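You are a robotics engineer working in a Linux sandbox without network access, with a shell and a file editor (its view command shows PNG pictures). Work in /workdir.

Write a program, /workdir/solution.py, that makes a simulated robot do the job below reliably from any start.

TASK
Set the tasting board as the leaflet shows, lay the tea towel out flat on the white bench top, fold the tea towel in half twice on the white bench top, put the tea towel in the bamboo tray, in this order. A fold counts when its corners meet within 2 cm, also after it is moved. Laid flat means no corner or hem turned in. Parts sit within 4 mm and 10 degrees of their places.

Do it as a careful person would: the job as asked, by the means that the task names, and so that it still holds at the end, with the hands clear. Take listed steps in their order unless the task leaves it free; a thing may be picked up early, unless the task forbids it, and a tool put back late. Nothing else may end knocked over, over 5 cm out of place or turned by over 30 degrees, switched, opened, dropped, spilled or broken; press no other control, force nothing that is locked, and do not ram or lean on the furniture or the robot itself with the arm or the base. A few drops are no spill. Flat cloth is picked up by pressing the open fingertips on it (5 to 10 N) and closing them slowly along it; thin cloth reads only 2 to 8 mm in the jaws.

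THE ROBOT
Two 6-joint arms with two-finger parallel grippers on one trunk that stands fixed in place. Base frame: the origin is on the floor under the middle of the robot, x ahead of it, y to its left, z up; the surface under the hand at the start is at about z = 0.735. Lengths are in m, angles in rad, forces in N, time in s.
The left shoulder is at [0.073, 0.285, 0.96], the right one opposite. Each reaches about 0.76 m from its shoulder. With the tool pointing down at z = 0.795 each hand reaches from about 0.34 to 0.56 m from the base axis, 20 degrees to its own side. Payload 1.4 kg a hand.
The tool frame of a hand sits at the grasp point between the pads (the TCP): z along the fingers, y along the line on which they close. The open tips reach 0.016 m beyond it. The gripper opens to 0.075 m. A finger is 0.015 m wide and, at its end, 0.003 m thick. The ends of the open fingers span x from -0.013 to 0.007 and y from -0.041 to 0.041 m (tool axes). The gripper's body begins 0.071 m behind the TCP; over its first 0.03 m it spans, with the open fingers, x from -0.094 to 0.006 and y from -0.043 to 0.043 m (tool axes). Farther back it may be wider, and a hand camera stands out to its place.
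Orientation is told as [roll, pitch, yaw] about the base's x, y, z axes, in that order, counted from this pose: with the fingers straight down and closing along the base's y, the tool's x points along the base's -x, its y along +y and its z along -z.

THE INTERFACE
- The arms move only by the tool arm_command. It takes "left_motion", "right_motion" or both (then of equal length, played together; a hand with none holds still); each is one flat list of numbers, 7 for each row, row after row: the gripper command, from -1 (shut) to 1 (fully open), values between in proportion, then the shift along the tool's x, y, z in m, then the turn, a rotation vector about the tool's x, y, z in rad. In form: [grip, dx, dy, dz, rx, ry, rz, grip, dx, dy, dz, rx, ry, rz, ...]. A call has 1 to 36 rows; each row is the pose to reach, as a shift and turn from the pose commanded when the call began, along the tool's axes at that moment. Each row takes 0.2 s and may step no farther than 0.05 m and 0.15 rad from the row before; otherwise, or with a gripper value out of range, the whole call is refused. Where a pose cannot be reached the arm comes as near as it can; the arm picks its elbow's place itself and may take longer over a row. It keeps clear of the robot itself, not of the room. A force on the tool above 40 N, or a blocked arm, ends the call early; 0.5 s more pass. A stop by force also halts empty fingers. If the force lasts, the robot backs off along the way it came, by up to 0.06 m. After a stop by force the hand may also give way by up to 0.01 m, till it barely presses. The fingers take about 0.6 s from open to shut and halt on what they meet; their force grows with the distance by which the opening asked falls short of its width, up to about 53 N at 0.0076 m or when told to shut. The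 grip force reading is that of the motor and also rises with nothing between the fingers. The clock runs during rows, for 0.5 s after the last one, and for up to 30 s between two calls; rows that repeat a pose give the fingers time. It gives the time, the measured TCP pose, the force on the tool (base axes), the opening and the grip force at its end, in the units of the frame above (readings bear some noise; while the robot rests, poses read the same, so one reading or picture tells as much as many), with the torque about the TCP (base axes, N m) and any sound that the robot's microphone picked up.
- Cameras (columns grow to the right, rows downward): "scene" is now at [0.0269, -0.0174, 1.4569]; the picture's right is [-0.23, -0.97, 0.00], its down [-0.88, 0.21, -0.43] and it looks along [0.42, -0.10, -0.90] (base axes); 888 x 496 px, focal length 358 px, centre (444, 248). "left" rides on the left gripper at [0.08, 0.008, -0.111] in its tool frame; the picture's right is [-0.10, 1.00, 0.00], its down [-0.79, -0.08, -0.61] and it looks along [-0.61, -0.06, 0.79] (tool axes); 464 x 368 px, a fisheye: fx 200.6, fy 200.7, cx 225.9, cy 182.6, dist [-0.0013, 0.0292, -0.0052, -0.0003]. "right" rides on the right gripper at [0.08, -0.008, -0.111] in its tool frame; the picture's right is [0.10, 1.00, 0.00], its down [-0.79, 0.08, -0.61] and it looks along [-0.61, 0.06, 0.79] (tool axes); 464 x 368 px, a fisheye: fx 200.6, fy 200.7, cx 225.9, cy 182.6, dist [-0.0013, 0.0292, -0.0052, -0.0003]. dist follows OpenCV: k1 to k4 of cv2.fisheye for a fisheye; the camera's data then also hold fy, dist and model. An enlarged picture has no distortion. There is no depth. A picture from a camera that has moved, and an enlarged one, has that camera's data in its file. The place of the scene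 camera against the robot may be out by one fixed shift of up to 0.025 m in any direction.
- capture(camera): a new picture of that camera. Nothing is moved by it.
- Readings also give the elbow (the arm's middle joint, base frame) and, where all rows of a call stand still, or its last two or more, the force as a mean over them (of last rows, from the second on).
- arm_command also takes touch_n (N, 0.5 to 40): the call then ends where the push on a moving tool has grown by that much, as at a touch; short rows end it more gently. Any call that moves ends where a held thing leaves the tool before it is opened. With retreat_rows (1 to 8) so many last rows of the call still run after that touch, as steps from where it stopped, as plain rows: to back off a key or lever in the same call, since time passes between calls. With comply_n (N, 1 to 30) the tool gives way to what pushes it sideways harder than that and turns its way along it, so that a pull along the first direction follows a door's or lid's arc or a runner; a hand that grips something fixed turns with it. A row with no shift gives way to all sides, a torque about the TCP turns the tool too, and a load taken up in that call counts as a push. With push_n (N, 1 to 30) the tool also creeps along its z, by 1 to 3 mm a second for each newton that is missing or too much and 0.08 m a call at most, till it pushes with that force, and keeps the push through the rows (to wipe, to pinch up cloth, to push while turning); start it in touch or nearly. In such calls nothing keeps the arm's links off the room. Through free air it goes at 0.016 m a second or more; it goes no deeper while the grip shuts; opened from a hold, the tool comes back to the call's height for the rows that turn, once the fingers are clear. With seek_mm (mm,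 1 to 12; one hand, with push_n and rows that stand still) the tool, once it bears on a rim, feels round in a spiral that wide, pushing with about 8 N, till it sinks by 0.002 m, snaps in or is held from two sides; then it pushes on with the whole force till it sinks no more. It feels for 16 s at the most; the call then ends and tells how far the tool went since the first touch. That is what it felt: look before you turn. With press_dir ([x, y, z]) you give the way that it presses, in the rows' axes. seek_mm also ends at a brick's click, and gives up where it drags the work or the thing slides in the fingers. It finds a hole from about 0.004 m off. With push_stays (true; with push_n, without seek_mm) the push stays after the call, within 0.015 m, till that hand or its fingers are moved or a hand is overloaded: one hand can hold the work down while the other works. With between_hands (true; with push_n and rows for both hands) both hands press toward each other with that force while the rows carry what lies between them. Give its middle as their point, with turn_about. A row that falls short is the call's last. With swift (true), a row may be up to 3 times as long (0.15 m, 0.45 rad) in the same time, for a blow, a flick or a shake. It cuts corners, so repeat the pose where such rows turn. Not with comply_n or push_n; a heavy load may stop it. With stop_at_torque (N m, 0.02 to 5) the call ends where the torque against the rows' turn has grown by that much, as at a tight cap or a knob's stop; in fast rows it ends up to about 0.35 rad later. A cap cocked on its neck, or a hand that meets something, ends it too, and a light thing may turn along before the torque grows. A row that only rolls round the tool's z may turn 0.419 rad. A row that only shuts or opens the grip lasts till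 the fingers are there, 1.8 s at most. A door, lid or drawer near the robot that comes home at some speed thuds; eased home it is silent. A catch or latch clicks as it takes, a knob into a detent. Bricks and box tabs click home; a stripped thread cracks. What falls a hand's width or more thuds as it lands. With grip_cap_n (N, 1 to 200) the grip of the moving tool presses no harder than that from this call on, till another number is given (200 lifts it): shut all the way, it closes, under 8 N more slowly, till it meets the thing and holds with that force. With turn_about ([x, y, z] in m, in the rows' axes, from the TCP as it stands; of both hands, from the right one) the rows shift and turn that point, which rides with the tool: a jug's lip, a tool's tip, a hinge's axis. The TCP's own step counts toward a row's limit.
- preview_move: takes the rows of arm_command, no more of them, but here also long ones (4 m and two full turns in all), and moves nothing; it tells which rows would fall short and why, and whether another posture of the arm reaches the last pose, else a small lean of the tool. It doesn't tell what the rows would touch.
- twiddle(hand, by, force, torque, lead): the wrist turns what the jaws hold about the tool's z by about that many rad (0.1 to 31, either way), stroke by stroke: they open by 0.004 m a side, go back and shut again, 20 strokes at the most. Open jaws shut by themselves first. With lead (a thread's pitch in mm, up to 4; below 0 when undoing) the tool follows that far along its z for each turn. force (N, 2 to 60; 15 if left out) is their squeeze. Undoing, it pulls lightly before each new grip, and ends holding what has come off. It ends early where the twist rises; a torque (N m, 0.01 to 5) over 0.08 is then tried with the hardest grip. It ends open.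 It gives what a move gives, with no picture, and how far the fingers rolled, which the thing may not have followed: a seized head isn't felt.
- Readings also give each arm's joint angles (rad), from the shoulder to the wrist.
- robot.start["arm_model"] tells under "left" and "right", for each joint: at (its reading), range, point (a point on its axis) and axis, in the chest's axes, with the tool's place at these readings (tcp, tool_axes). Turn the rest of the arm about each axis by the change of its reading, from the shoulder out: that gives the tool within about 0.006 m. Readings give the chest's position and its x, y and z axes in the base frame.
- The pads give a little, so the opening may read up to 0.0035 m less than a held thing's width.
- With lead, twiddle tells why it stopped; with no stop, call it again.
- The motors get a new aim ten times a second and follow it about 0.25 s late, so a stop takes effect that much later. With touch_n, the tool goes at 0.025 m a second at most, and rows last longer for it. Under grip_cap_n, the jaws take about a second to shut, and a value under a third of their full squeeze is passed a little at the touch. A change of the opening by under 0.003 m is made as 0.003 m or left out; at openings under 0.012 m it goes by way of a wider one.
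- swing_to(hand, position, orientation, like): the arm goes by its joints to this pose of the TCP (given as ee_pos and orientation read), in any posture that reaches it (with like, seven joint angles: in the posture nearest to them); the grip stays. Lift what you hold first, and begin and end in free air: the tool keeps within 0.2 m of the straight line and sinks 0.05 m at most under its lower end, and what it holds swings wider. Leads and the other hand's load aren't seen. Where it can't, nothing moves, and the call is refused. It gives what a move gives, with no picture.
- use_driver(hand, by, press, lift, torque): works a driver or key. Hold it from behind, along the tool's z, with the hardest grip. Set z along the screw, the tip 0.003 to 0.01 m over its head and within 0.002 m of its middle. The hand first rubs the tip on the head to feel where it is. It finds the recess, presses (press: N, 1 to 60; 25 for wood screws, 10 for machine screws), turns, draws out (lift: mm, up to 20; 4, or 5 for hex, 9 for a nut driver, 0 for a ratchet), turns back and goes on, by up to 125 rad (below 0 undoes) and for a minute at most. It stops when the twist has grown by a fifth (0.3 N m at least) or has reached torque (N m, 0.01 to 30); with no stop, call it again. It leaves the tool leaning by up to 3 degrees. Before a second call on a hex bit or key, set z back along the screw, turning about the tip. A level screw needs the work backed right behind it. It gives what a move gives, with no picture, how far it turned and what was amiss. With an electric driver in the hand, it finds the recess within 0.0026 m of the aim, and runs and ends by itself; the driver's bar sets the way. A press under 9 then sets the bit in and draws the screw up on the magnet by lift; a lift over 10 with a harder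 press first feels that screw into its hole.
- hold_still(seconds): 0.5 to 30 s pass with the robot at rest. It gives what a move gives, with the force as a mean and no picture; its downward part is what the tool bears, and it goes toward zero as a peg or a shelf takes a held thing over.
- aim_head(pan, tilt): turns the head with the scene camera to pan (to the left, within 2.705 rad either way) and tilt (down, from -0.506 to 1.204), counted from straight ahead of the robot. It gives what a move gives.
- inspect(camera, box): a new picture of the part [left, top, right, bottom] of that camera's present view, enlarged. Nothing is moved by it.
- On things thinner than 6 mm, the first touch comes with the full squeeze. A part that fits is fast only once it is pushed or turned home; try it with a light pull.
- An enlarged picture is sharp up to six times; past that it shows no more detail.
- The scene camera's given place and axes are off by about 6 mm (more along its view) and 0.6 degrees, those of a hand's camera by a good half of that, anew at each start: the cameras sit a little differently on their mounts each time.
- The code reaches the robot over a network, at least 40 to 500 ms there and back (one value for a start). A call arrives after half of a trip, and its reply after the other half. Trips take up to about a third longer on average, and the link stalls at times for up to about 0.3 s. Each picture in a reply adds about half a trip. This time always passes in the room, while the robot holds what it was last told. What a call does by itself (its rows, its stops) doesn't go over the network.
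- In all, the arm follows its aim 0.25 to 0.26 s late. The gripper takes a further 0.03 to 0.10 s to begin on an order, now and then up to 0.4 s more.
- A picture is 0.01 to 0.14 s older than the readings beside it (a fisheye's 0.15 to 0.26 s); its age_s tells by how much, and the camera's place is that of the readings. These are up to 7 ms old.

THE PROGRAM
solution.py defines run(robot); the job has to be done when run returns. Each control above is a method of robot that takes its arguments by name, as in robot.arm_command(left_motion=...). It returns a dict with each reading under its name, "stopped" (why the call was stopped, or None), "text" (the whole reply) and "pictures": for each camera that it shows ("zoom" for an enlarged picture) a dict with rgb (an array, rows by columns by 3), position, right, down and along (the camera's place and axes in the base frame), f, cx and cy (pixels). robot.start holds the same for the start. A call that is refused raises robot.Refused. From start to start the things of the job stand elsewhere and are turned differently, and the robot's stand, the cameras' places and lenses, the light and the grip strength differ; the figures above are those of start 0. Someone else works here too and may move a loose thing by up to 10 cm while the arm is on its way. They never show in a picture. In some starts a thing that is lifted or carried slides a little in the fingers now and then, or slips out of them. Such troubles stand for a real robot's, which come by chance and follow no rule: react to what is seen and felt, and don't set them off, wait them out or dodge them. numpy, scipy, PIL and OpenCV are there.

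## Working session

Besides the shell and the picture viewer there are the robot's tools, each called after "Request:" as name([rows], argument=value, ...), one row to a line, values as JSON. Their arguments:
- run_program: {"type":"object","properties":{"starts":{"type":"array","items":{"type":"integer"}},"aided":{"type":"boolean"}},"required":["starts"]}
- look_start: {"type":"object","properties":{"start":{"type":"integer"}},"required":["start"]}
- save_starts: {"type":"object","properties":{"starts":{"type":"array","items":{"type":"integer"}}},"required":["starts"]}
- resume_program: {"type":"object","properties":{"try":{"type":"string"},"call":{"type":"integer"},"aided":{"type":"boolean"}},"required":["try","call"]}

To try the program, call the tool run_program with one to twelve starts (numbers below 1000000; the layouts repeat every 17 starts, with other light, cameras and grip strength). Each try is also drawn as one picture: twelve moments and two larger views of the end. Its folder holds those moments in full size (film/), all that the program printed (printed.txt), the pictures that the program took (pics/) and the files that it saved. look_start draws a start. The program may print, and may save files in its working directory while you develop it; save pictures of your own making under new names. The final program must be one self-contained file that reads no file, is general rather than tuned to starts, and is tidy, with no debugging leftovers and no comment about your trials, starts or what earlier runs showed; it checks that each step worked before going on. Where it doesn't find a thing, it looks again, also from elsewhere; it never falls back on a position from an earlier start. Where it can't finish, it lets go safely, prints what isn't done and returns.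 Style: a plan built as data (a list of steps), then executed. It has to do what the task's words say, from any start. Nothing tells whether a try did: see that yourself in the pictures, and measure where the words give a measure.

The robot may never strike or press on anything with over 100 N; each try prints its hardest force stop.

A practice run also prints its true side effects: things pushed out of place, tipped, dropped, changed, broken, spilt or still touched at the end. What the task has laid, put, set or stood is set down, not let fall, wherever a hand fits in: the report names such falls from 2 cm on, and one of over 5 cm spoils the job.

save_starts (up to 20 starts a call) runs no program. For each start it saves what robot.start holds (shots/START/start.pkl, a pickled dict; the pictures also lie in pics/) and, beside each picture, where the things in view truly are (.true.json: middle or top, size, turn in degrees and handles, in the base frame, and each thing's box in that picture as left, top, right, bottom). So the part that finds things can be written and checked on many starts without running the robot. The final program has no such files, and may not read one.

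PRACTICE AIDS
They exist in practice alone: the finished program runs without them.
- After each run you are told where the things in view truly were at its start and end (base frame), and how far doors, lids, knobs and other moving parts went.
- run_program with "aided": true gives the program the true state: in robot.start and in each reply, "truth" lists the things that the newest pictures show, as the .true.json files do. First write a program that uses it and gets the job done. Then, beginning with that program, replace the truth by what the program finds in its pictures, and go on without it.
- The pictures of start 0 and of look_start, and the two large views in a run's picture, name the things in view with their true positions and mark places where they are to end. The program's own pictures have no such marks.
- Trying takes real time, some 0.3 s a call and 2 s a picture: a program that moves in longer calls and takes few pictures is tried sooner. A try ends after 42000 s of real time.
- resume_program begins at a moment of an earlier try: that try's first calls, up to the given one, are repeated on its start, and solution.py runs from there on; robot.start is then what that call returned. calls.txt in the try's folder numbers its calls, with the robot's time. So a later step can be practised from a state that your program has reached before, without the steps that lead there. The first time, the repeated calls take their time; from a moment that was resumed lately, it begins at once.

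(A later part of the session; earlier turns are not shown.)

View /workdir/pics/a.png

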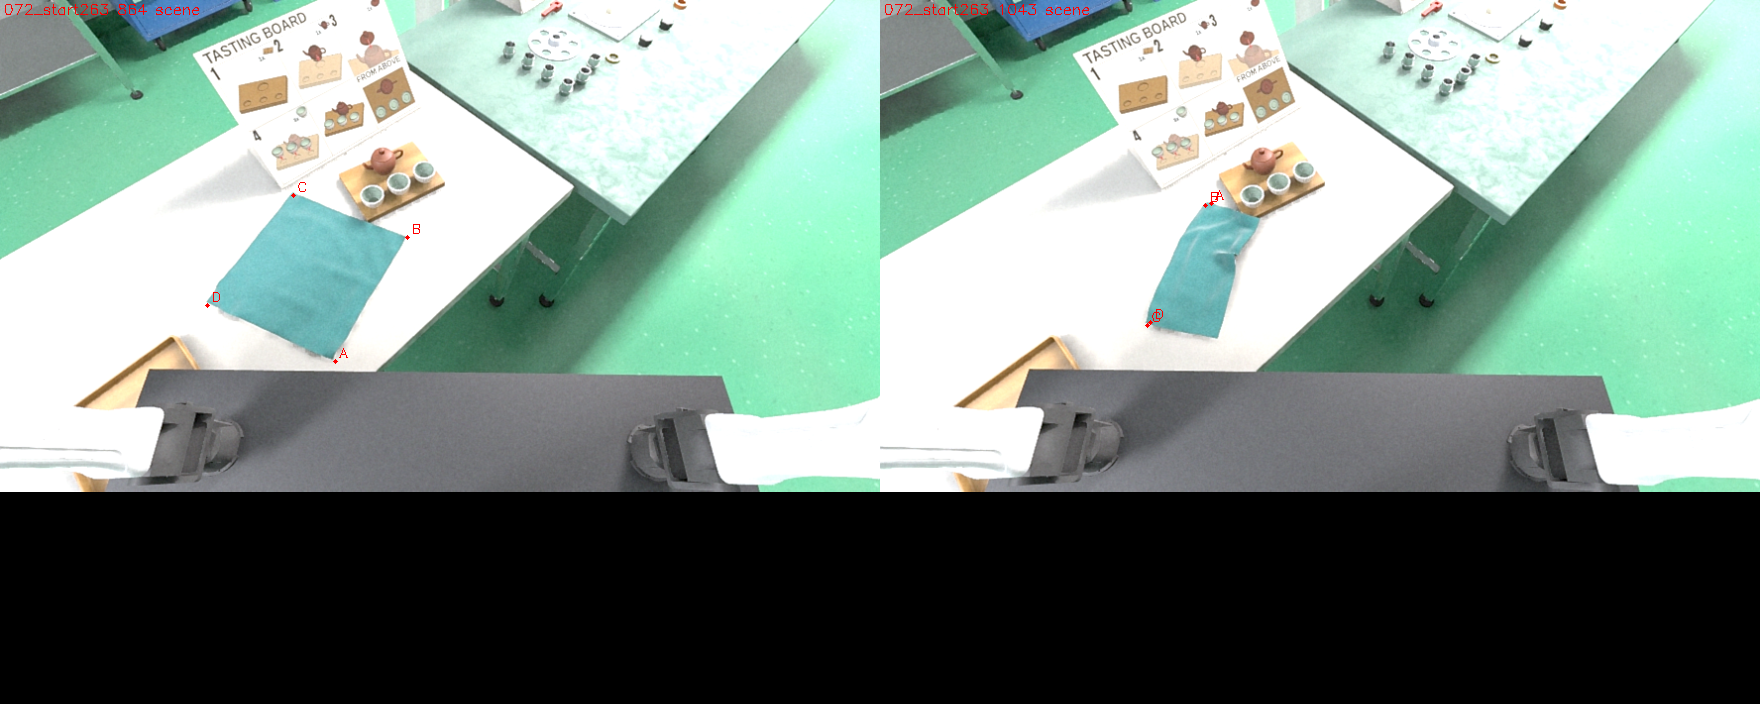

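```bash
cd /workdir; cat dev/x2.py; cat dev/variants.py; wc -l src/*.py
```

```text
import os
START=int(os.getcwd().rsplit('start',1)[1].split('_')[0]) if 'start' in os.getcwd() else 0
RUN=int(os.path.basename(os.getcwd())[:3]) if 'start' in os.getcwd() else 0
V=dict(last=True,folds=[],tea=True,stop=99,limit=10000,spare=1800,redo=8)
VARIANTS={}
exec(open('/workdir/dev/variants.py').read())
V.update(VARIANTS.get(START,{})); V.update(VARIANTS.get(('run',RUN),{}))
exec(V.get('code',''))
class TimeUp(Exception): pass
_look=look_at_towel
def look_at_towel(job,layers=1):
    c=_look(job,layers)
    if 'start' in os.getcwd() and _time.time()-_S['t0']>V['limit']: raise TimeUp
    return c
def mismatch():
    t=_towel()
    if not t: return None,np.zeros(6,int)
    C=np.array(t['own_corners']); return t,(np.sort(norm(C[:,None]-C)[np.triu_indices(4,1)])*1000).round().astype(int)
def report(job,name,ok):
    if ok and name in('pull_square','fold_once','fold_again'): _look(job,max(2*len(job.folds),1))
    t,d=mismatch()
    if t:
        z=(np.array(t['own_corners'])[:,2]*1000-735).round().astype(int)
        txt=f"{name[:7]} {'' if ok else 'FAILED'} {t.get('lies_open')} {[*z.tolist(),int(d[5]-d[4])] if name in('spread','pull_square') else d[:2] if d[-1]>200 else d[-3:]} n{_S['n']} t{_time.time()-_S['t0']:.0f}"
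        print(txt) if name in('pull_square','fold_once','fold_again','check_tray') else dbg('PRINT',txt)
    return d
def main(robot):
    job=Job(robot); dbg('V',START,V); number=0; redo=V['redo']; names=[s.name for s in PLAN]
    while number<len(PLAN) and number<=V['stop']:
        step=PLAN[number]
        if step.action is place_part and not V['tea']: number+=1; continue
        dbg('STEP',step.name)
        try:
            ok=carry_out(job,step)
            d=report(job,step.action.__name__,ok) if 5<number<18 else None
        except TimeUp: print('time up in',step.name,job.lays); break
        except Exception: print('BUG',_tb.format_exc()[-300:]); dbg(_tb.format_exc()); ok=False
        if step.action is check_board: dbg('BOARD',list(job.placed)); len(job.placed)<5 and print('board',list(job.placed)); ok=False
        if ok or step.action is place_part: number+=1
        elif number and redo and _time.time()-_S['t0']<V['limit']-V['spare']: redo-=1; number=6; job.lays=0
        else: break
Z2=np.zeros(2)
VARIANTS={('run',77):dict(g=20,lift=5,do="sweep(rig,{OTHER[h]:Z2},0.016,6); note('seq')"),
('run',78):dict(g=20,lift=5,off=0,force=20),('run',79):dict(g=20,lift=5,off=-3,force=20),
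('run',80):dict(g=20,lift=5,off=-3,force=4)}
   117 src/a_base.py
   304 src/b_arm.py
   268 src/c_view.py
   106 src/d_space.py
   117 src/d_things.py
   182 src/e_find.py
   266 src/f_world.py
   346 src/g_tea.py
   201 src/h_cloth.py
   399 src/i_hands.py
   393 src/j_towel.py
   271 src/k_folds.py
    91 src/z_plan.py
  3061 total
```

```bash
cd /workdir; cat src/z_plan.py src/k_folds.py
```

```text
# ---------------------------------------------------------------- the plan

def get_ready(job):
    job.turn_head()
    job.survey()


def finish(job):
    job.park()


def let_go_safely(job):
    """Sets down what the hands hold and lifts them clear."""
    rig = job.rig
    shut = [hand for hand in SIDES if hand not in job.held and rig.opening[hand] < 0.001]
    if job.place and shut:
        put_cloth_down(job, shut)
    for hand in SIDES:
        if hand in job.held and rig.width(hand) > job.held[hand].kind.width - 0.008:
            kind, held = job.held[hand]
            now = rig.pose(hand) @ held
            spots = [p for p in free_spots(job, kind) if rig.slack(hand, tool_for(job, hand, Pose(p, now.R))) > 0.3]
            stand_on_bench(job, hand, upright(min(spots, key=lambda p: norm(p - now.p), default=at(now.p, BENCH_Z)), now.yaw))
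        job.held.pop(hand, None)
        if rig.pose(hand).p[2] < 0.885:
            rig.grip([hand], min(max(rig.width(hand) + 0.01, rig.opening[hand]), FULL_OPENING))
            rig.move({hand: job.rising(hand)})


# A step is tried so many times. Where it finds the work before it undone, the plan goes back to the step named by redo.
Step = namedtuple("Step", "name action arguments tries redo", defaults=((), 3, None))
SPREAD = "lay the towel out flat"
SET_BOARD = [Step(f"put the {seat.name} in its place", place_part, (seat,), 8) for seat in SEATS]
PLAN = [
    Step("look the bench over", get_ready),
    *SET_BOARD,
    Step(SPREAD, spread, tries=40),
    Step("pull the towel square", pull_square, redo=SPREAD),
    Step("fold the towel in half", fold_once, redo=SPREAD),
    Step("press the crease flat", press_crease, redo=SPREAD),
    Step("iron the corners", iron_corners, redo=SPREAD),
    Step("turn the towel lengthwise", turn_lengthwise, redo=SPREAD),
    Step("fold the towel in half again", fold_again, redo=SPREAD),
    Step("iron the top corner", iron_corners, redo=SPREAD),
    Step("check that the corners meet", check_corners, redo=SPREAD),
    Step("turn the towel to the tray", turn_to_tray, redo=SPREAD),
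    Step("put the towel in the tray", put_in_tray, tries=4, redo=SPREAD),
    Step("check the towel in the tray", check_tray, redo=SPREAD),
    Step("check the board", check_board),
    *SET_BOARD,
    Step("take the hands clear", finish),
]
FRESH_STARTS = 16
MISHAPS = (Trouble, LookupError, ValueError, cv2.error)  # a picture that shows too little can leave nothing to reckon with


def carry_out(job, step):
    for _ in range(step.tries):
        try:
            step.action(job, *step.arguments)
            return True
        except MISHAPS as trouble:
            dbg("BUG" if not isinstance(trouble, Trouble) else "", "" if isinstance(trouble, Trouble) else _tb.format_exc())
            print(f"{step.name}: {trouble}")
            for _ in range(3):
                with contextlib.suppress(*MISHAPS):
                    let_go_safely(job)
                    break
            if isinstance(trouble, Undone):
                break
            if isinstance(trouble, Unseen):
                job.turn_head()
    return False


def run(robot):
    job, names = Job(robot), [step.name for step in PLAN]
    number, fresh_starts = 0, FRESH_STARTS
    while number < len(PLAN):
        step = PLAN[number]
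        dbg("STEP", step.name)
        if carry_out(job, step):
            number += 1
        elif step.redo and fresh_starts and job.has_time():
            number, fresh_starts = names.index(step.redo), fresh_starts - 1
        else:
            with contextlib.suppress(*MISHAPS):
                finish(job)
            print("Not done:", "; ".join(dict.fromkeys(names[names.index(step.redo or step.name):])))
            return
    print("Done.")
# ---------------------------------------------------------------- folding the towel and putting it away

TILT = 0.8  # how far the fingers point back as they lay a crease down
CORNERS_MEET = 0.019  # how far apart the corners of a fold may seem to lie
CREASE_BULGE = 0.0035  # how much each fold adds to the towel's outline
HANG_CLEAR = 0.035  # how far the hems hang over the bench
EASED = (0.0025, 0.0, -0.002)  # for each try, how far a finger is eased off the bench as it slides under the towel

# How a fold is made: the layers that it starts from; for both ends of its crease, the pinch's opening and its good bite;
# how far inside the outline the pinches may be, the best first; the opening at which the fingers stop pressing, their
# force, and how high the fingertips end.
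Fold = namedtuple("Fold", "layers openings bites insets gathered force end")
FIRST_FOLD = Fold(1, (0.043, 0.043), ((0.35, 3.6), (0.35, 3.6)), (0.009,), 0.0, 7.0, 0.005)
SECOND_FOLD = Fold(2, (0.043, 0.073), ((0.35, 3.1), (1.9, 3.1)), (0.018, 0.014, 0.01), 0.018, 10.0, 0.007)

# Where the held towel is to be: the place of the fingertips' middle, its turn since it was taken, and the fingers' tilt.
Stage = namedtuple("Stage", "point turn tilt")


def middle_of(pinches):
    return np.mean([each.nip.spot for each in pinches.values()], 0)


def held_poses(job, room, pinches, stage):
    """By hand, the strain and the pose at a stage."""
    spin, middle, widest = rot(UP * stage.turn), middle_of(pinches), max(each.nip.opening for each in pinches.values())
    points = {hand: stage.point + spin @ at(each.nip.spot - middle, 0) + (widest - each.nip.opening) / 2 * rot(1.7 * stage.tilt) @ UP
              for hand, each in pinches.items()}
    return {hand: holding_at(job, room, hand, points[hand], rot(stage.tilt) @ spin @ each.tool.R) for hand, each in pinches.items()}


def move_held(job, pinches, stages, pace=0.02, turn=0.11):
    room = Room(job.blocks(tray_open=True))
    poses = [held_poses(job, room, pinches, stage) for stage in stages]
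    haul(job, {hand: [each[hand][1] for each in poses] for hand in pinches}, pace=pace, turn=turn)


def laying_stages(fold, goal, way, turn):
    """The stages that trail the doubled towel down, going this way, till the fingertips are at the goal."""
    length, tilt = (TOWEL_SIDE - max(fold.openings)) / 2, TILT * np.cross(UP, way)
    steps = ((0.2, length + HANG_CLEAR, 0.0), (0.1, length + HANG_CLEAR - 0.07, 0.3), (0.062, 0.05, 0.75),
             (0.03, fold.end + 0.012, 1.0), (0.015, fold.end + 0.002, 1.0), (0.0, fold.end, 1.0))
    return [Stage(at(goal - back * way[:2], BENCH_Z + rise), turn, share * tilt) for back, rise, share in steps]


def choose_lay(job, fold, pinches, width, way, turn, goals):
    """The stages for the goal, among these with their costs, that has most room for the towel and suits the arms best."""
    solid, room, best = Room(job.blocks()), Room(job.blocks(tray_open=True)), (np.inf, None)

    def crowding(goal):
        corners = np.array([goal + ahead * way[:2] + side * width / 2 * across(way)
                            for ahead, side in ((0.025, -1), (0.025, 1), (-0.2, 1), (-0.2, -1))])
        border = lifted(border_of(corners), BENCH_Z)
        return 30 * (max(0.035 - solid.distance(border).min(), 0) + max(0.03 + beyond_edge(job.bench, BENCH_HALF, border).max(), 0))

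    for cost, goal in sorted(((cost + crowding(goal), goal) for cost, goal in goals), key=lambda option: option[0]):
        if cost >= best[0]:
            break
        stages = laying_stages(fold, goal, way, turn)
        checks = ((stages[0], 0.3), (stages[-1], 1.0), (stages[-1]._replace(point=stages[-1].point + 0.04 * way), 0.5))
        for stage, weight in checks:
            strains, poses = zip(*held_poses(job, room, pinches, stage).values())
            cost += weight * sum(strains) + 40 * max(0.015 - job.rig.gap(dict(zip(pinches, poses)), HOLDING_BALLS), 0)
        best = min(best, (cost, stages), key=lambda option: option[0])
    dbg("lay plan", best[0], best[1][-1].point, way, turn)
    return best[1]


def fold_by_crease(job, cloth, fold, pinches, stages, way):
    """Lifts the towel by the line of its crease, so that the halves hang together, and trails them down."""
    first, level = stages[0], np.zeros(3)
    start, top = at(middle_of(pinches), BENCH_Z), at(middle_of(pinches), first.point[2])
    pinch(job, cloth, pinches, fold.force, 0.002, fold.layers)
    move_held(job, pinches, [Stage(start + share * (top - start), 0.0, level) for share in (0.3, 0.65, 1.0)])
    dbg("TRUE", "hung", [job.hand_view(hand) and 0 for hand in pinches])
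    move_held(job, pinches, [Stage(top + share * (first.point - top), share * first.turn, level) for share in (0.33, 0.66, 1.0)])
    job.rig.call("hold_still", seconds=1.0)
    dbg("TRUE", "ready")
    move_held(job, pinches, stages[1:], [SWEEP, 0.035, 0.02, 0.012, 0.012], 0.25)
    dbg("TRUE", "laid", [job.rig.pose(h).R[:, 2].round(2).tolist() for h in pinches])
    slip_out(job, pinches, [0.045 * way + 0.006 * UP], 0.024)
    job.folds = [heading(bearing(earlier) + first.turn) for earlier in job.folds] + [way[:2]]


def crease_nips(fold, ends):
    """By hand, the nips on the line between two points of the outline."""
    line = unit(ends[1] - ends[0])
    hands = ("right", "left") if line[1] > 0 else ("left", "right")
    return {hand: [Nip(end + side * inset * line, across(line), opening, 60 * (fold.insets[0] - inset),
                       gathered=fold.gathered, bite=bite) for inset in fold.insets]
            for hand, end, side, opening, bite in zip(hands, ends, (1, -1), fold.openings, fold.bites)}


def fold_across(job, cloth, fold, ends):
    """Folds the towel along the line through two points, and lays it down with the crease toward the robot."""
    middle, line = ends.mean(0), unit(ends[1] - ends[0])
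    ends = [cloth.edge_toward(middle, side * line) for side in (-1, 1)]
    pinches, way = checked_pinches(job, crease_nips(fold, ends)), -job.place.R[:, 0]
    if not pinches:
        return False
    dbg("crease pinches", *[(h, p.nip.spot.round(3).tolist(), p.tool.R[:, 2].round(2).tolist(), round(tool_yaw(p.tool), 2), round(p.ease, 2)) for h, p in pinches.items()])
    goals = [(3 * norm(np.subtract(offset, [-0.02, 0])), job.place([*offset, 0])[:2])
             for offset in itertools.product(np.arange(-0.06, 0.03, 0.015), np.arange(-0.04, 0.07, 0.02))]
    turn = wrap(2 * (bearing(way) - bearing(across(line)))) / 2
    fold_by_crease(job, cloth, fold, pinches, choose_lay(job, fold, pinches, TOWEL_SIDE / fold.layers, way, turn, goals), way)
    return True


def fold_once(job):
    cloth = look_at_towel(job)
    square = cloth.square(job.place.yaw)
    if flaws_among(cloth.gaps(square), 0.012):
        raise Undone("the towel doesn't lie flat")
    ends = middles_of(square)[[0, 2]]
    if not fold_across(job, cloth, FIRST_FOLD, ends):
        slide_towel(job, cloth, 1, wrap(job.place.yaw + np.pi / 2 - bearing(ends[1] - ends[0])), job.place.p[:2])
        raise Trouble("the towel had to be moved within reach")


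def look_at_folded(job):
    """Checks that the towel lies as the folds should have left it.

    Gives the towel, its outline's corners, the number of the side that is the last crease, and the way out across that."""
    cloth = look_at_towel(job, 2 * len(job.folds))
    quad = cloth.quad()
    crease = np.argmax(-np.array([across(side) for side in unit(np.roll(quad, -1, 0) - quad)]) @ job.folds[-1])
    job.folds[-1] = -across(unit(quad[crease - 3] - quad[crease]))
    sides = np.roll(sides_of(quad), -crease)
    wanted = TOWEL_SIDE * np.array([1.0, 0.5, 1.0, 0.5] if len(job.folds) == 1 else [0.5] * 4)
    dbg("FOLDED", len(job.folds), sides, sides_of(cloth.box()), cloth.misses(np.roll(quad, -crease, 0)), cloth.area / TOWEL_SIDE ** 2)
    overhang = (np.sort(sides_of(cloth.box())) - np.sort(wanted)).max() - CREASE_BULGE * len(job.folds)
    if np.abs(sides - wanted).max() > 2 * CORNERS_MEET or overhang > CORNERS_MEET:
        raise Undone("the corners of the folded towel don't meet")
    return cloth, quad, crease, job.folds[-1]


def press_crease(job):
    """Presses the fingertips on the first crease, which the fold leaves standing up."""
    cloth, quad, crease, out = look_at_folded(job)
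    for share in (0.21, 0.79):
        spot = quad[crease] + share * (quad[crease - 3] - quad[crease]) - 0.005 * out
        pinches = easiest_pinch(job, [Nip(spot, across(out), FULL_OPENING)])
        if pinches:
            press_on(job, cloth, pinches, 9.0, 0.01, 2)
            job.rig.call("hold_still", seconds=1.0)
            lift_off(job, pinches)


def iron_corners(job):
    """Irons the folded towel's loose corners, of which the topmost tend to curl up."""
    cloth, quad, _, _ = look_at_folded(job)
    gaps = cloth.gaps(quad)
    for number in np.argsort(quad @ sum(job.folds))[:3 - len(job.folds)]:
        gap = gaps[number]
        iron(job, cloth, gap._replace(point=gap.point - 0.003 * len(job.folds) * gap.way, cut=0.0), 2 * len(job.folds))


def slide_folded(job, facing, goal):
    """Slides the folded towel till its middle is near a goal and its last crease faces this heading."""
    for tries in range(4):
        cloth, _, _, out = look_at_folded(job)
        turn = wrap(facing - bearing(out))
        if abs(turn) < 0.1 + 0.1 * tries and norm(goal - cloth.middle) < 0.015 + 0.015 * tries:
            return
        slide_towel(job, cloth, 2 * len(job.folds), turn, goal)


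def turn_lengthwise(job, awkward=(np.inf, np.inf)):
    """Slides the doubled towel to where both hands can take its middle; its more curled end is to come on top."""
    def ease(angle, *offset):
        middle, line = job.place([*offset, 0])[:2], heading(job.place.yaw + np.pi / 2 + angle)
        ends = middle + np.outer([-1, 1], job.curled_end * (TOWEL_SIDE / 4 - 0.003) * line)
        cost = 2 * norm(offset) + 0.3 * abs(angle) + (norm(middle - awkward) < 0.025)
        return max(ease_of(plan_pinches(job, crease_nips(SECOND_FOLD, ends))), -0.3) - cost

    spots = list(itertools.product((-0.3, 0.0, 0.3), (-0.025, 0.0, 0.025), np.arange(-3, 3) * 0.015))
    eases = np.reshape([ease(*spot) for spot in spots], (3, 3, -1))
    angle, *offset = spots[np.argmax(eases + 2 * ndimage.uniform_filter(eases, (1, 3, 3)))]
    dbg("lengthwise", offset, angle, job.curled_end)
    slide_folded(job, job.place.yaw + angle - job.curled_end * np.pi / 2, job.place([*offset, 0])[:2])


def fold_again(job):
    cloth, quad, crease, out = look_at_folded(job)
    ends = middles_of(quad)[[crease, crease - 2]]
    if abs(out @ job.place.R[:2, 0]) > 0.55 or not fold_across(job, cloth, SECOND_FOLD, ends):
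        turn_lengthwise(job, cloth.middle)
        raise Trouble("the towel had to be moved within reach")


def corners_apart(job, cloth, quad):
    apart = cloth.tips_apart(quad[np.argmin(quad @ sum(job.folds))])
    dbg("APART", apart, sides_of(cloth.box()))
    return apart


def check_corners(job):
    """Checks, while there is time to fold anew, that the corners meet with something to spare for the way into the tray."""
    cloth, quad, _, _ = look_at_folded(job)
    if max(corners_apart(job, cloth, quad), sides_of(cloth.box()).max() - TOWEL_SIDE / 2) > 0.78 * CORNERS_MEET and job.has_time():
        raise Undone("the corners of the folded towel don't meet well")


def into_tray(job):
    """The way along one of the tray's sides that leads from the towel's place into it."""
    ways = heading(job.tray.yaw + np.arange(4) * np.pi / 2)
    return ways[np.argmax(ways @ (job.tray.p - job.place.p)[:2])]


def turn_to_tray(job):
    """Slides the folded towel in front of the tray, with its last crease toward it."""
    way = into_tray(job)
    slide_folded(job, bearing(way), job.tray.p[:2] - (TRAY_HALF[0] + 0.12 + TOWEL_SIDE / 4) * way)


def scoop(job, cloth, pinches, out):
    """Slides the lower finger of a tilted hand in under the folded towel's crease, and shuts the other one on it."""
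    rig, opening = job.rig, 0.03
    (hand, each), = pinches.items()
    start = Stage(at(each.nip.spot + 0.045 * out[:2], BENCH_Z + 0.001), 0.0, TILT * np.cross(UP, out))
    shut = held_poses(job, Room(job.blocks(tray_open=True)), pinches, start)[hand][1]
    wide = shut.shifted(upper_side(shut) * opening / 2)
    job.come_to({hand: wide.shifted(0.04 * UP)}, opening)
    for height in (0.02, 0.008):
        sight_cloth(job, hand, cloth, each.nip.spot, [0.007, 0.007, 0.003])
        rig.settle(hand, wide.shifted(height * UP))
    rig.settle(hand, wide.shifted(-0.004 * UP), sink=True, press=4.0)
    dbg("TRUE", "down", (rig.pose(hand).p - wide.p) * 1e3, rig.state[hand + "_contact_force"])
    rig.offset[hand] = rig.offset[hand] + (wide.p[2] - rig.pose(hand).p[2]) * UP
    for forward in (0.0, 0.02, 0.045):
        push_on(rig, {hand: [wide.shifted(EASED[job.misses[hand] % 3] * UP - forward * out)]}, pace=0.006)
        dbg("TRUE", "round", (rig.pose(hand).p - wide.p) * 1e3, rig.state[hand + "_contact_force"])
    dbg("view", job.hand_view(hand) and 0)
    now = rig.pose(hand)
    push_on(rig, {hand: [now.shifted(-upper_side(now) * opening / 2)]}, opening=0.0, pace=0.003)
    rig.grip([hand], 0.0, rows=2, grip_cap_n=200)
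    dbg("TRUE", "shut")
    job.misses[hand] = (job.misses[hand] + 1) * (rig.width(hand) < 0.35 * LAYER)
    if job.misses[hand]:
        raise Trouble("the fingers didn't get round the folded towel")


def put_in_tray(job):
    """Takes the folded towel by its last crease and draws it low over the rim into the tray."""
    cloth, quad, crease, out = look_at_folded(job)
    way, out, edge = at(into_tray(job), 0), at(out, 0), middles_of(quad)[crease]
    pinches = plan_pinches(job, {"left": [Nip(edge - 0.028 * out[:2], out[:2], 0.03)]}) if way @ out > 0.8 else None
    if not pinches:
        turn_to_tray(job)
        raise Trouble("the towel had to be moved within reach")
    scoop(job, cloth, pinches, out)
    now, turn, tilt = tips_of(job.rig.pose("left")), wrap(bearing(way) - bearing(out)), TILT * np.cross(UP, way)
    aside = (now[:2] - cloth.box().mean(0)) @ across(out)
    goal = at(job.tray.p[:2] + (TOWEL_SIDE / 4 - 0.005) * way[:2] + aside * across(way), TRAY_FLOOR_Z + 0.007)
    rim = at(goal - 0.185 * way, BENCH_Z + 0.048)
    move_held(job, pinches, [Stage(now + (rim - now) * [0.4, 0.4, 0.7], turn / 2, rot(-UP * turn / 2) @ tilt),
                             Stage(rim, turn, tilt), Stage(rim + 0.11 * way, turn, tilt),
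                             Stage(goal - 0.02 * way + 0.018 * UP, turn, 0.8 * tilt), Stage(goal, turn, 0.6 * tilt)], 0.012)
    dbg("TRUE", "laid")
    slip_out(job, pinches, [0.012 * way + 0.012 * UP, 0.025 * way + 0.04 * UP], 0.03)


def check_tray(job):
    """Checks that the towel lies within the rim, and that no layer stands out from the others at the loose corner."""
    cloth, quad, _, out = look_at_folded(job)
    dbg("TRAY", job.tray.inverse()(lifted(cloth.box(), 0))[:, :2].round(3).tolist())
    if beyond_edge(job.tray, TRAY_HALF, lifted(cloth.line, BENCH_Z)).max() > -0.005:
        slide_towel(job, cloth, 8, wrap(4 * (job.tray.yaw - bearing(out))) / 4, job.tray.p[:2])
        raise Trouble("the towel had to be moved off the tray's rim")
    if corners_apart(job, cloth, quad) > CORNERS_MEET:
        raise Undone("the corners of the towel in the tray don't meet")
```

```bash
cd /workdir; cat src/h_cloth.py; cat dev/lib.py | head -80; ls data | tail -20
```

```text
# ---------------------------------------------------------------- seeing the towel

TOWEL_SIDE = 0.292
SQUARE = np.array([[-1, -1], [1, -1], [1, 1], [-1, 1]])  # near right, far right, far left, near left

# Where the towel falls short of lying flat: the point that it should reach, the way out to there, by how much it falls
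# short of its square, and at a corner how much of its tip is missing.
Gap = namedtuple("Gap", "point way size cut")
# A point of the towel's outline, the directions of its two legs, and how much it looks like a corner of the hem.
Corner = namedtuple("Corner", "point back ahead trust index")


def cloth_points(view, bench):
    """The places on the bench that the towel covers in a picture by the scene camera."""
    chart = Chart(WORK_MIDDLE, 0.75, 0.004)
    mask = (chart.draw(view, is_cloth(view)) > 0.5) & (beyond_edge(bench, BENCH_HALF, chart.points) < 0.02)
    found = blobs(closed(opened(mask, 1), 3), 0.003 / chart.cell ** 2)
    if not found:
        raise Unseen("the tea towel isn't in view")
    return chart.points[found[0]]


def fit_line(points):
    """The middle of points, the direction of their line from the first to the last, and their spread about it."""
    middle = points.mean(0)
    _, spread, axes = np.linalg.svd(points - middle, full_matrices=False)
    return middle, axes[0] * np.sign(axes[0] @ (points[-1] - points[0])), spread[1] / math.sqrt(len(points))


def cross(a, b):
    return a[..., 0] * b[..., 1] - a[..., 1] * b[..., 0]


class Cloth:
    """The towel in an enlarged picture, drawn from above. line: its outline, counterclockwise, 1 mm a step."""

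    def __init__(self, view, points, z=BENCH_Z + 0.001):
        low, high = points.min(0), points.max(0)
        self.chart = chart = Chart((low + high) / 2, (high - low).max() / 2 + 0.04, 0.001, z)
        teal = chart.draw(view, np.maximum(view.teal, 0))
        self.mask = ndimage.binary_fill_holes(blobs(teal > 0.4 * np.median(teal[opened(teal > 0.05, 2)]), 100)[0])
        self.eye = view.pose.p
        self.shade = np.log(chart.draw(view, view.light) + 0.02)
        self.depth = ndimage.distance_transform_edt(self.mask).astype(np.float32) * chart.cell
        self.area = self.mask.sum() * chart.cell ** 2
        self.middle = chart.points[self.mask].mean(0)[:2]
        line = ndimage.gaussian_filter1d(chart.place(outline(self.mask)), 1.2, axis=0, mode="wrap")
        if cv2.contourArea(line.astype(np.float32), True) < 0:
            line = line[::-1]
        run = np.concatenate([[0], np.cumsum(norm(np.roll(line, -1, 0) - line))])
        steps = np.arange(0, run[-1], 0.001)
        self.line = np.stack([np.interp(steps, run[:-1], column, period=run[-1]) for column in line.T], 1)

    def inset(self, point, depth):
        """The nearest place to a point that lies so far inside the outline."""
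        places = self.chart.points[np.abs(self.depth - depth) < self.chart.cell][:, :2]
        return places[np.argmin(norm(places - point))]

    def core(self, depth):
        """The middle, or the nearest place to it that lies so far inside the outline."""
        return self.middle if self.depth_at(self.middle) > depth else self.inset(self.middle, min(depth, 0.9 * self.depth.max()))

    def depth_at(self, points):
        return self.chart.read(self.depth, points)

    def edge_toward(self, point, way):
        """Where the outline is met, going this way from a point inside it."""
        points = point + np.outer(np.arange(0, TOWEL_SIDE, 0.0005), way)
        return points[np.argmax(self.depth_at(points) < 0.0005)]

    def stretch(self, first, last):
        """The outline's points from one index to another."""
        return self.line[np.arange(first, last, 1 if last > first else -1) % len(self.line)]

    def turns(self, leg, spacing):
        """The indices at which the outline turns sharply outward, between legs of so many steps."""
        back, ahead = (unit(np.roll(self.line, k, 0) - self.line) for k in (leg, -leg))
        angles = np.arctan2(cross(ahead, back), np.sum(ahead * back, 1)) % (2 * np.pi)
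        return np.flatnonzero((angles == ndimage.minimum_filter1d(angles, spacing, mode="wrap")) & (angles < 2.5))

    def corners(self):
        return [max((self.corner_at(index, *legs) for legs in itertools.permutations((30, 30, 12), 2)), key=lambda c: c.trust)
                for index in self.turns(10, 25)]

    def corner_at(self, index, behind, before):
        """A hem's corner is square and sharp, has straight legs and lies flat, so that it is evenly lit."""
        a, back, bent_a = fit_line(self.stretch(index - 3, index - behind))
        b, ahead, bent_b = fit_line(self.stretch(index + 3, index + before))
        tip = self.line[index]
        angle = math.atan2(cross(ahead, back), ahead @ back)
        meeting = a + back * cross(b - a, ahead) / cross(back, ahead) if 0.3 < angle < 2.6 else tip + 0.01
        wedge = np.linspace(0.25e-3, 1e-3, 8)
        shade = self.chart.read(self.shade, tip + wedge[:, None, None] * behind * back + wedge[:, None] * before * ahead)
        flaws = np.array([(angle - np.pi / 2) / 0.2, (bent_a + bent_b) / 0.0014, norm(meeting - tip) / 0.003,
                          shade.std() / 0.06, float(behind != before)])
        return Corner(meeting if norm(meeting - tip) < 0.004 else tip, back, ahead, 1 / (1 + flaws @ flaws / 2), index)

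    def bow(self, a, b):
        """How far the outline from one corner on to another strays from the straight line between them."""
        points = self.stretch(a.index, a.index + (b.index - a.index) % len(self.line))
        return np.abs(cross(points - a.point, unit(b.point - a.point))).max()

    def edge_near(self, point, reach):
        """The outline round a point, with that point as its origin."""
        along = lifted(unit(np.roll(self.line, -3, 0) - np.roll(self.line, 3, 0)), 0.0)
        edge = Edge(lifted(self.line - point[:2], 0.0), along, np.cross(along, UP), "teal", 0.03)
        return part_of(edge, (norm(edge.points) < reach) & (np.arange(len(along)) % 3 == 0))

    def box(self):
        """The smallest rectangle round the outline: its corners, counterclockwise."""
        corners = cv2.boxPoints(cv2.minAreaRect(self.line.astype(np.float32))).astype(float)
        return corners if cv2.contourArea(corners.astype(np.float32), True) > 0 else corners[::-1]

    def quad(self):
        """The corners, counterclockwise, where the lines along the outline's four sides meet."""
        box, lines = self.box(), []
        for a, b in zip(box, np.roll(box, -1, 0)):
            share, inset = (self.line - a) @ (b - a) / norm(b - a) ** 2, cross(unit(b - a), self.line - a)
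            points = self.line[(np.abs(share - 0.5) < 0.38) & (inset < 0.03)].astype(np.float32)
            fit = cv2.fitLine(points, cv2.DIST_L1, 0, 1e-5, 1e-4)[:, 0] if len(points) > 20 else [*unit(b - a), *a]
            lines.append(np.reshape(fit, (2, 2)).astype(float))
        return np.array([p + u * cross(q - p, v) / cross(u, v) for (u, p), (v, q) in zip(np.roll(lines, 1, 0), lines)])

    def square(self, yaw, turned_in=None):
        """The corners that the towel would have if it lay flat, in the order of SQUARE for a heading near yaw.

        turned_in is the number of a side whose hem is known to be turned in."""
        points, box = self.line[::5], self.box()
        yaw += wrap(4 * (bearing(box[1] - box[0]) - yaw)) / 4

        def corners(values):
            turn, shear = yaw + 5 * values[2], 3 * values[3]
            return values[:2] + TOWEL_SIDE / 2 * SQUARE @ [heading(turn + shear), heading(turn + np.pi / 2 - shear)]

        def cost(values):
            outside = -insets(corners(values), points)
            touch = np.exp(-(outside.max(0) / 0.004) ** 2) * (outside.argmax(0) != turned_in)
            return (np.clip(outside.max(0) / 0.004 - 0.5, 0, 3) ** 2 - touch).mean() + (values[3] / 0.05) ** 2

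        starts = [np.append(box[np.argmax(box @ offset)] - offset, [0, 0]) for offset in corners(np.zeros(4))]
        fits = [minimize(cost, start, method="Nelder-Mead", options={
            "initial_simplex": start + 0.005 * np.eye(5, 4), "xatol": 2e-4, "fatol": 1e-3}) for start in starts]
        return corners(min(fits, key=lambda fit: fit.fun).x)

    def gaps(self, square):
        """The gaps at the four corners of a square, then at three stretches of each of its sides."""
        gaps, sides = [], unit(np.roll(square, -1, 0) - square)
        for point, before, after in zip(square, np.roll(sides, 1, 0), sides):
            nearest, axes = self.line[np.argmin(norm(self.line - point))], np.array([before, -after])
            tip = np.linalg.solve(axes, (self.line[norm(self.line - nearest) < 0.03] @ axes.T).max(0))
            way = unit(tip - nearest + 0.012 * unit(before - after))
            gaps.append(Gap(tip, way, self.shortfalls([point])[0], self.misses([tip])[0]))
        for middle, side in zip(middles_of(square), sides):
            for point in middle + np.outer([-0.075, 0.0, 0.075], side):
                size = np.median(self.shortfalls(point + np.outer(np.linspace(-0.04, 0.04, 9), side)))
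                gaps.append(Gap(point, -across(side), size, 0.0))
        return gaps

    def top_layer(self):
        """The places that the topmost layer covers: the largest part that no hem or shadow runs through."""
        slope = ndimage.gaussian_gradient_magnitude(self.shade, 0.8)
        even = self.mask & (slope < max(3 * np.median(slope[self.mask]), 0.025))
        return self.chart.points[blobs(opened(even, 4), 1)[0]][:, :2]

    def tips_apart(self, corner):
        """How far apart the tips of the layers lie that show near a corner of the folded towel."""
        top, tips = self.top_layer(), self.line[self.turns(3, 5)]
        tips = np.array([*tips[norm(tips - corner) < 0.06], top[np.argmin(norm(top - corner))] + 0.004 * unit(corner - self.middle)])
        return norm(tips[:, None] - tips).max()

    def tip_height(self, corner, view):
        """How far a corner's tip stands off the bench, by where a picture from elsewhere shows it."""
        places, eyes = self.chart.points[..., :2], np.array([self.eye, view.pose.p])
        near = norm(places - corner) < 0.05
        seen = [places[mask & near] for mask in (self.mask, opened(self.chart.draw(view, is_cloth(view)) > 0.5, 1))]
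        if min(map(len, seen)) < 300:
            return 0.0
        tips = np.array([each[np.argmax(each @ (corner - self.middle))] for each in seen])
        parallax = np.subtract(*(tips - eyes[:, :2]) / (eyes[:, 2:] - BENCH_Z))
        return np.subtract(*tips) @ parallax / max(parallax @ parallax, 0.3)

    def shortfalls(self, points):
        """How far points lie outside the outline."""
        return self.misses(points) * (self.depth_at(np.asarray(points)) < 0.0005)

    def misses(self, points):
        """How far points lie from the outline."""
        return norm(np.asarray(points)[:, None] - self.line).min(1)


def sides_of(polygon):
    return norm(np.roll(polygon, -1, 0) - polygon)


def middles_of(polygon):
    return (polygon + np.roll(polygon, -1, 0)) / 2


def insets(polygon, points):
    """How far points lie inside each side of a counterclockwise polygon."""
    return cross(unit(np.roll(polygon, -1, 0) - polygon)[:, None], points - polygon[:, None])
import glob as _g
def dbg(*a): print('   #',*[np.round(x,4) if isinstance(x,(float,np.ndarray,np.floating)) else x for x in a])
for _f in sorted(_g.glob('/workdir/src/*.py')):
    exec(compile(open(_f).read(),_f,'exec'))
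import pickle,sys,glob
sys.path.insert(0,'/workdir')
from mont import mont
np.set_printoptions(precision=4,suppress=True,linewidth=170)
def bgr(v): return np.clip(v.rgb[...,::-1]*200,0,255).astype(np.uint8).copy()
def dots(im,uv,c=(0,0,255),r=1):
    for p in np.asarray(uv).reshape(-1,2):
        if np.all(np.abs(p)<5000): cv2.circle(im,(int(round(p[0]*16)),int(round(p[1]*16))),int(r*16),c,-1,cv2.LINE_AA,4)
    return im
def tr(e,name): return [t for t in e['truth'] if t['name']==name and 'centre' in t]
class _Lazy(dict):
    def __getitem__(s,k): return pickle.load(open(dict.__getitem__(s,k),'rb'))
    def items(s): return ((k,s[k]) for k in s)
def views(run):
    d=glob.glob(f'/workdir/data/{run}')
    if d: return _Lazy(sorted((int(f.split('/')[-1][:-4]),f) for f in glob.glob(d[0]+'/*.pkl')))
    V=pickle.load(open(glob.glob(f'/workdir/runs/{run}')[0]+'/views.pkl','rb')); return {e['n']:e for e in V}
def view_of(e):
    p=dict(e['pic']); p['rgb']=cv2.imdecode(p['rgb'],-1); v=View(p,e['white']); v.pose=Pose(*e['pose']); return v
def calls(name):
    f=open(f'/workdir/data/{name}/calls.pks','rb'); C={}
    while True:
        try: c=pickle.load(f); C[c['n']]=c
        except Exception: return C
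072_start262
072_start263
072_start264
072_start265
072_start266
072_start267
072_start268
072_start269
072_start270
072_start271
072_start272
072_start273
073_start270
074_start270
075_start270
076_start270
077_start270
078_start270
079_start270
080_start270
```

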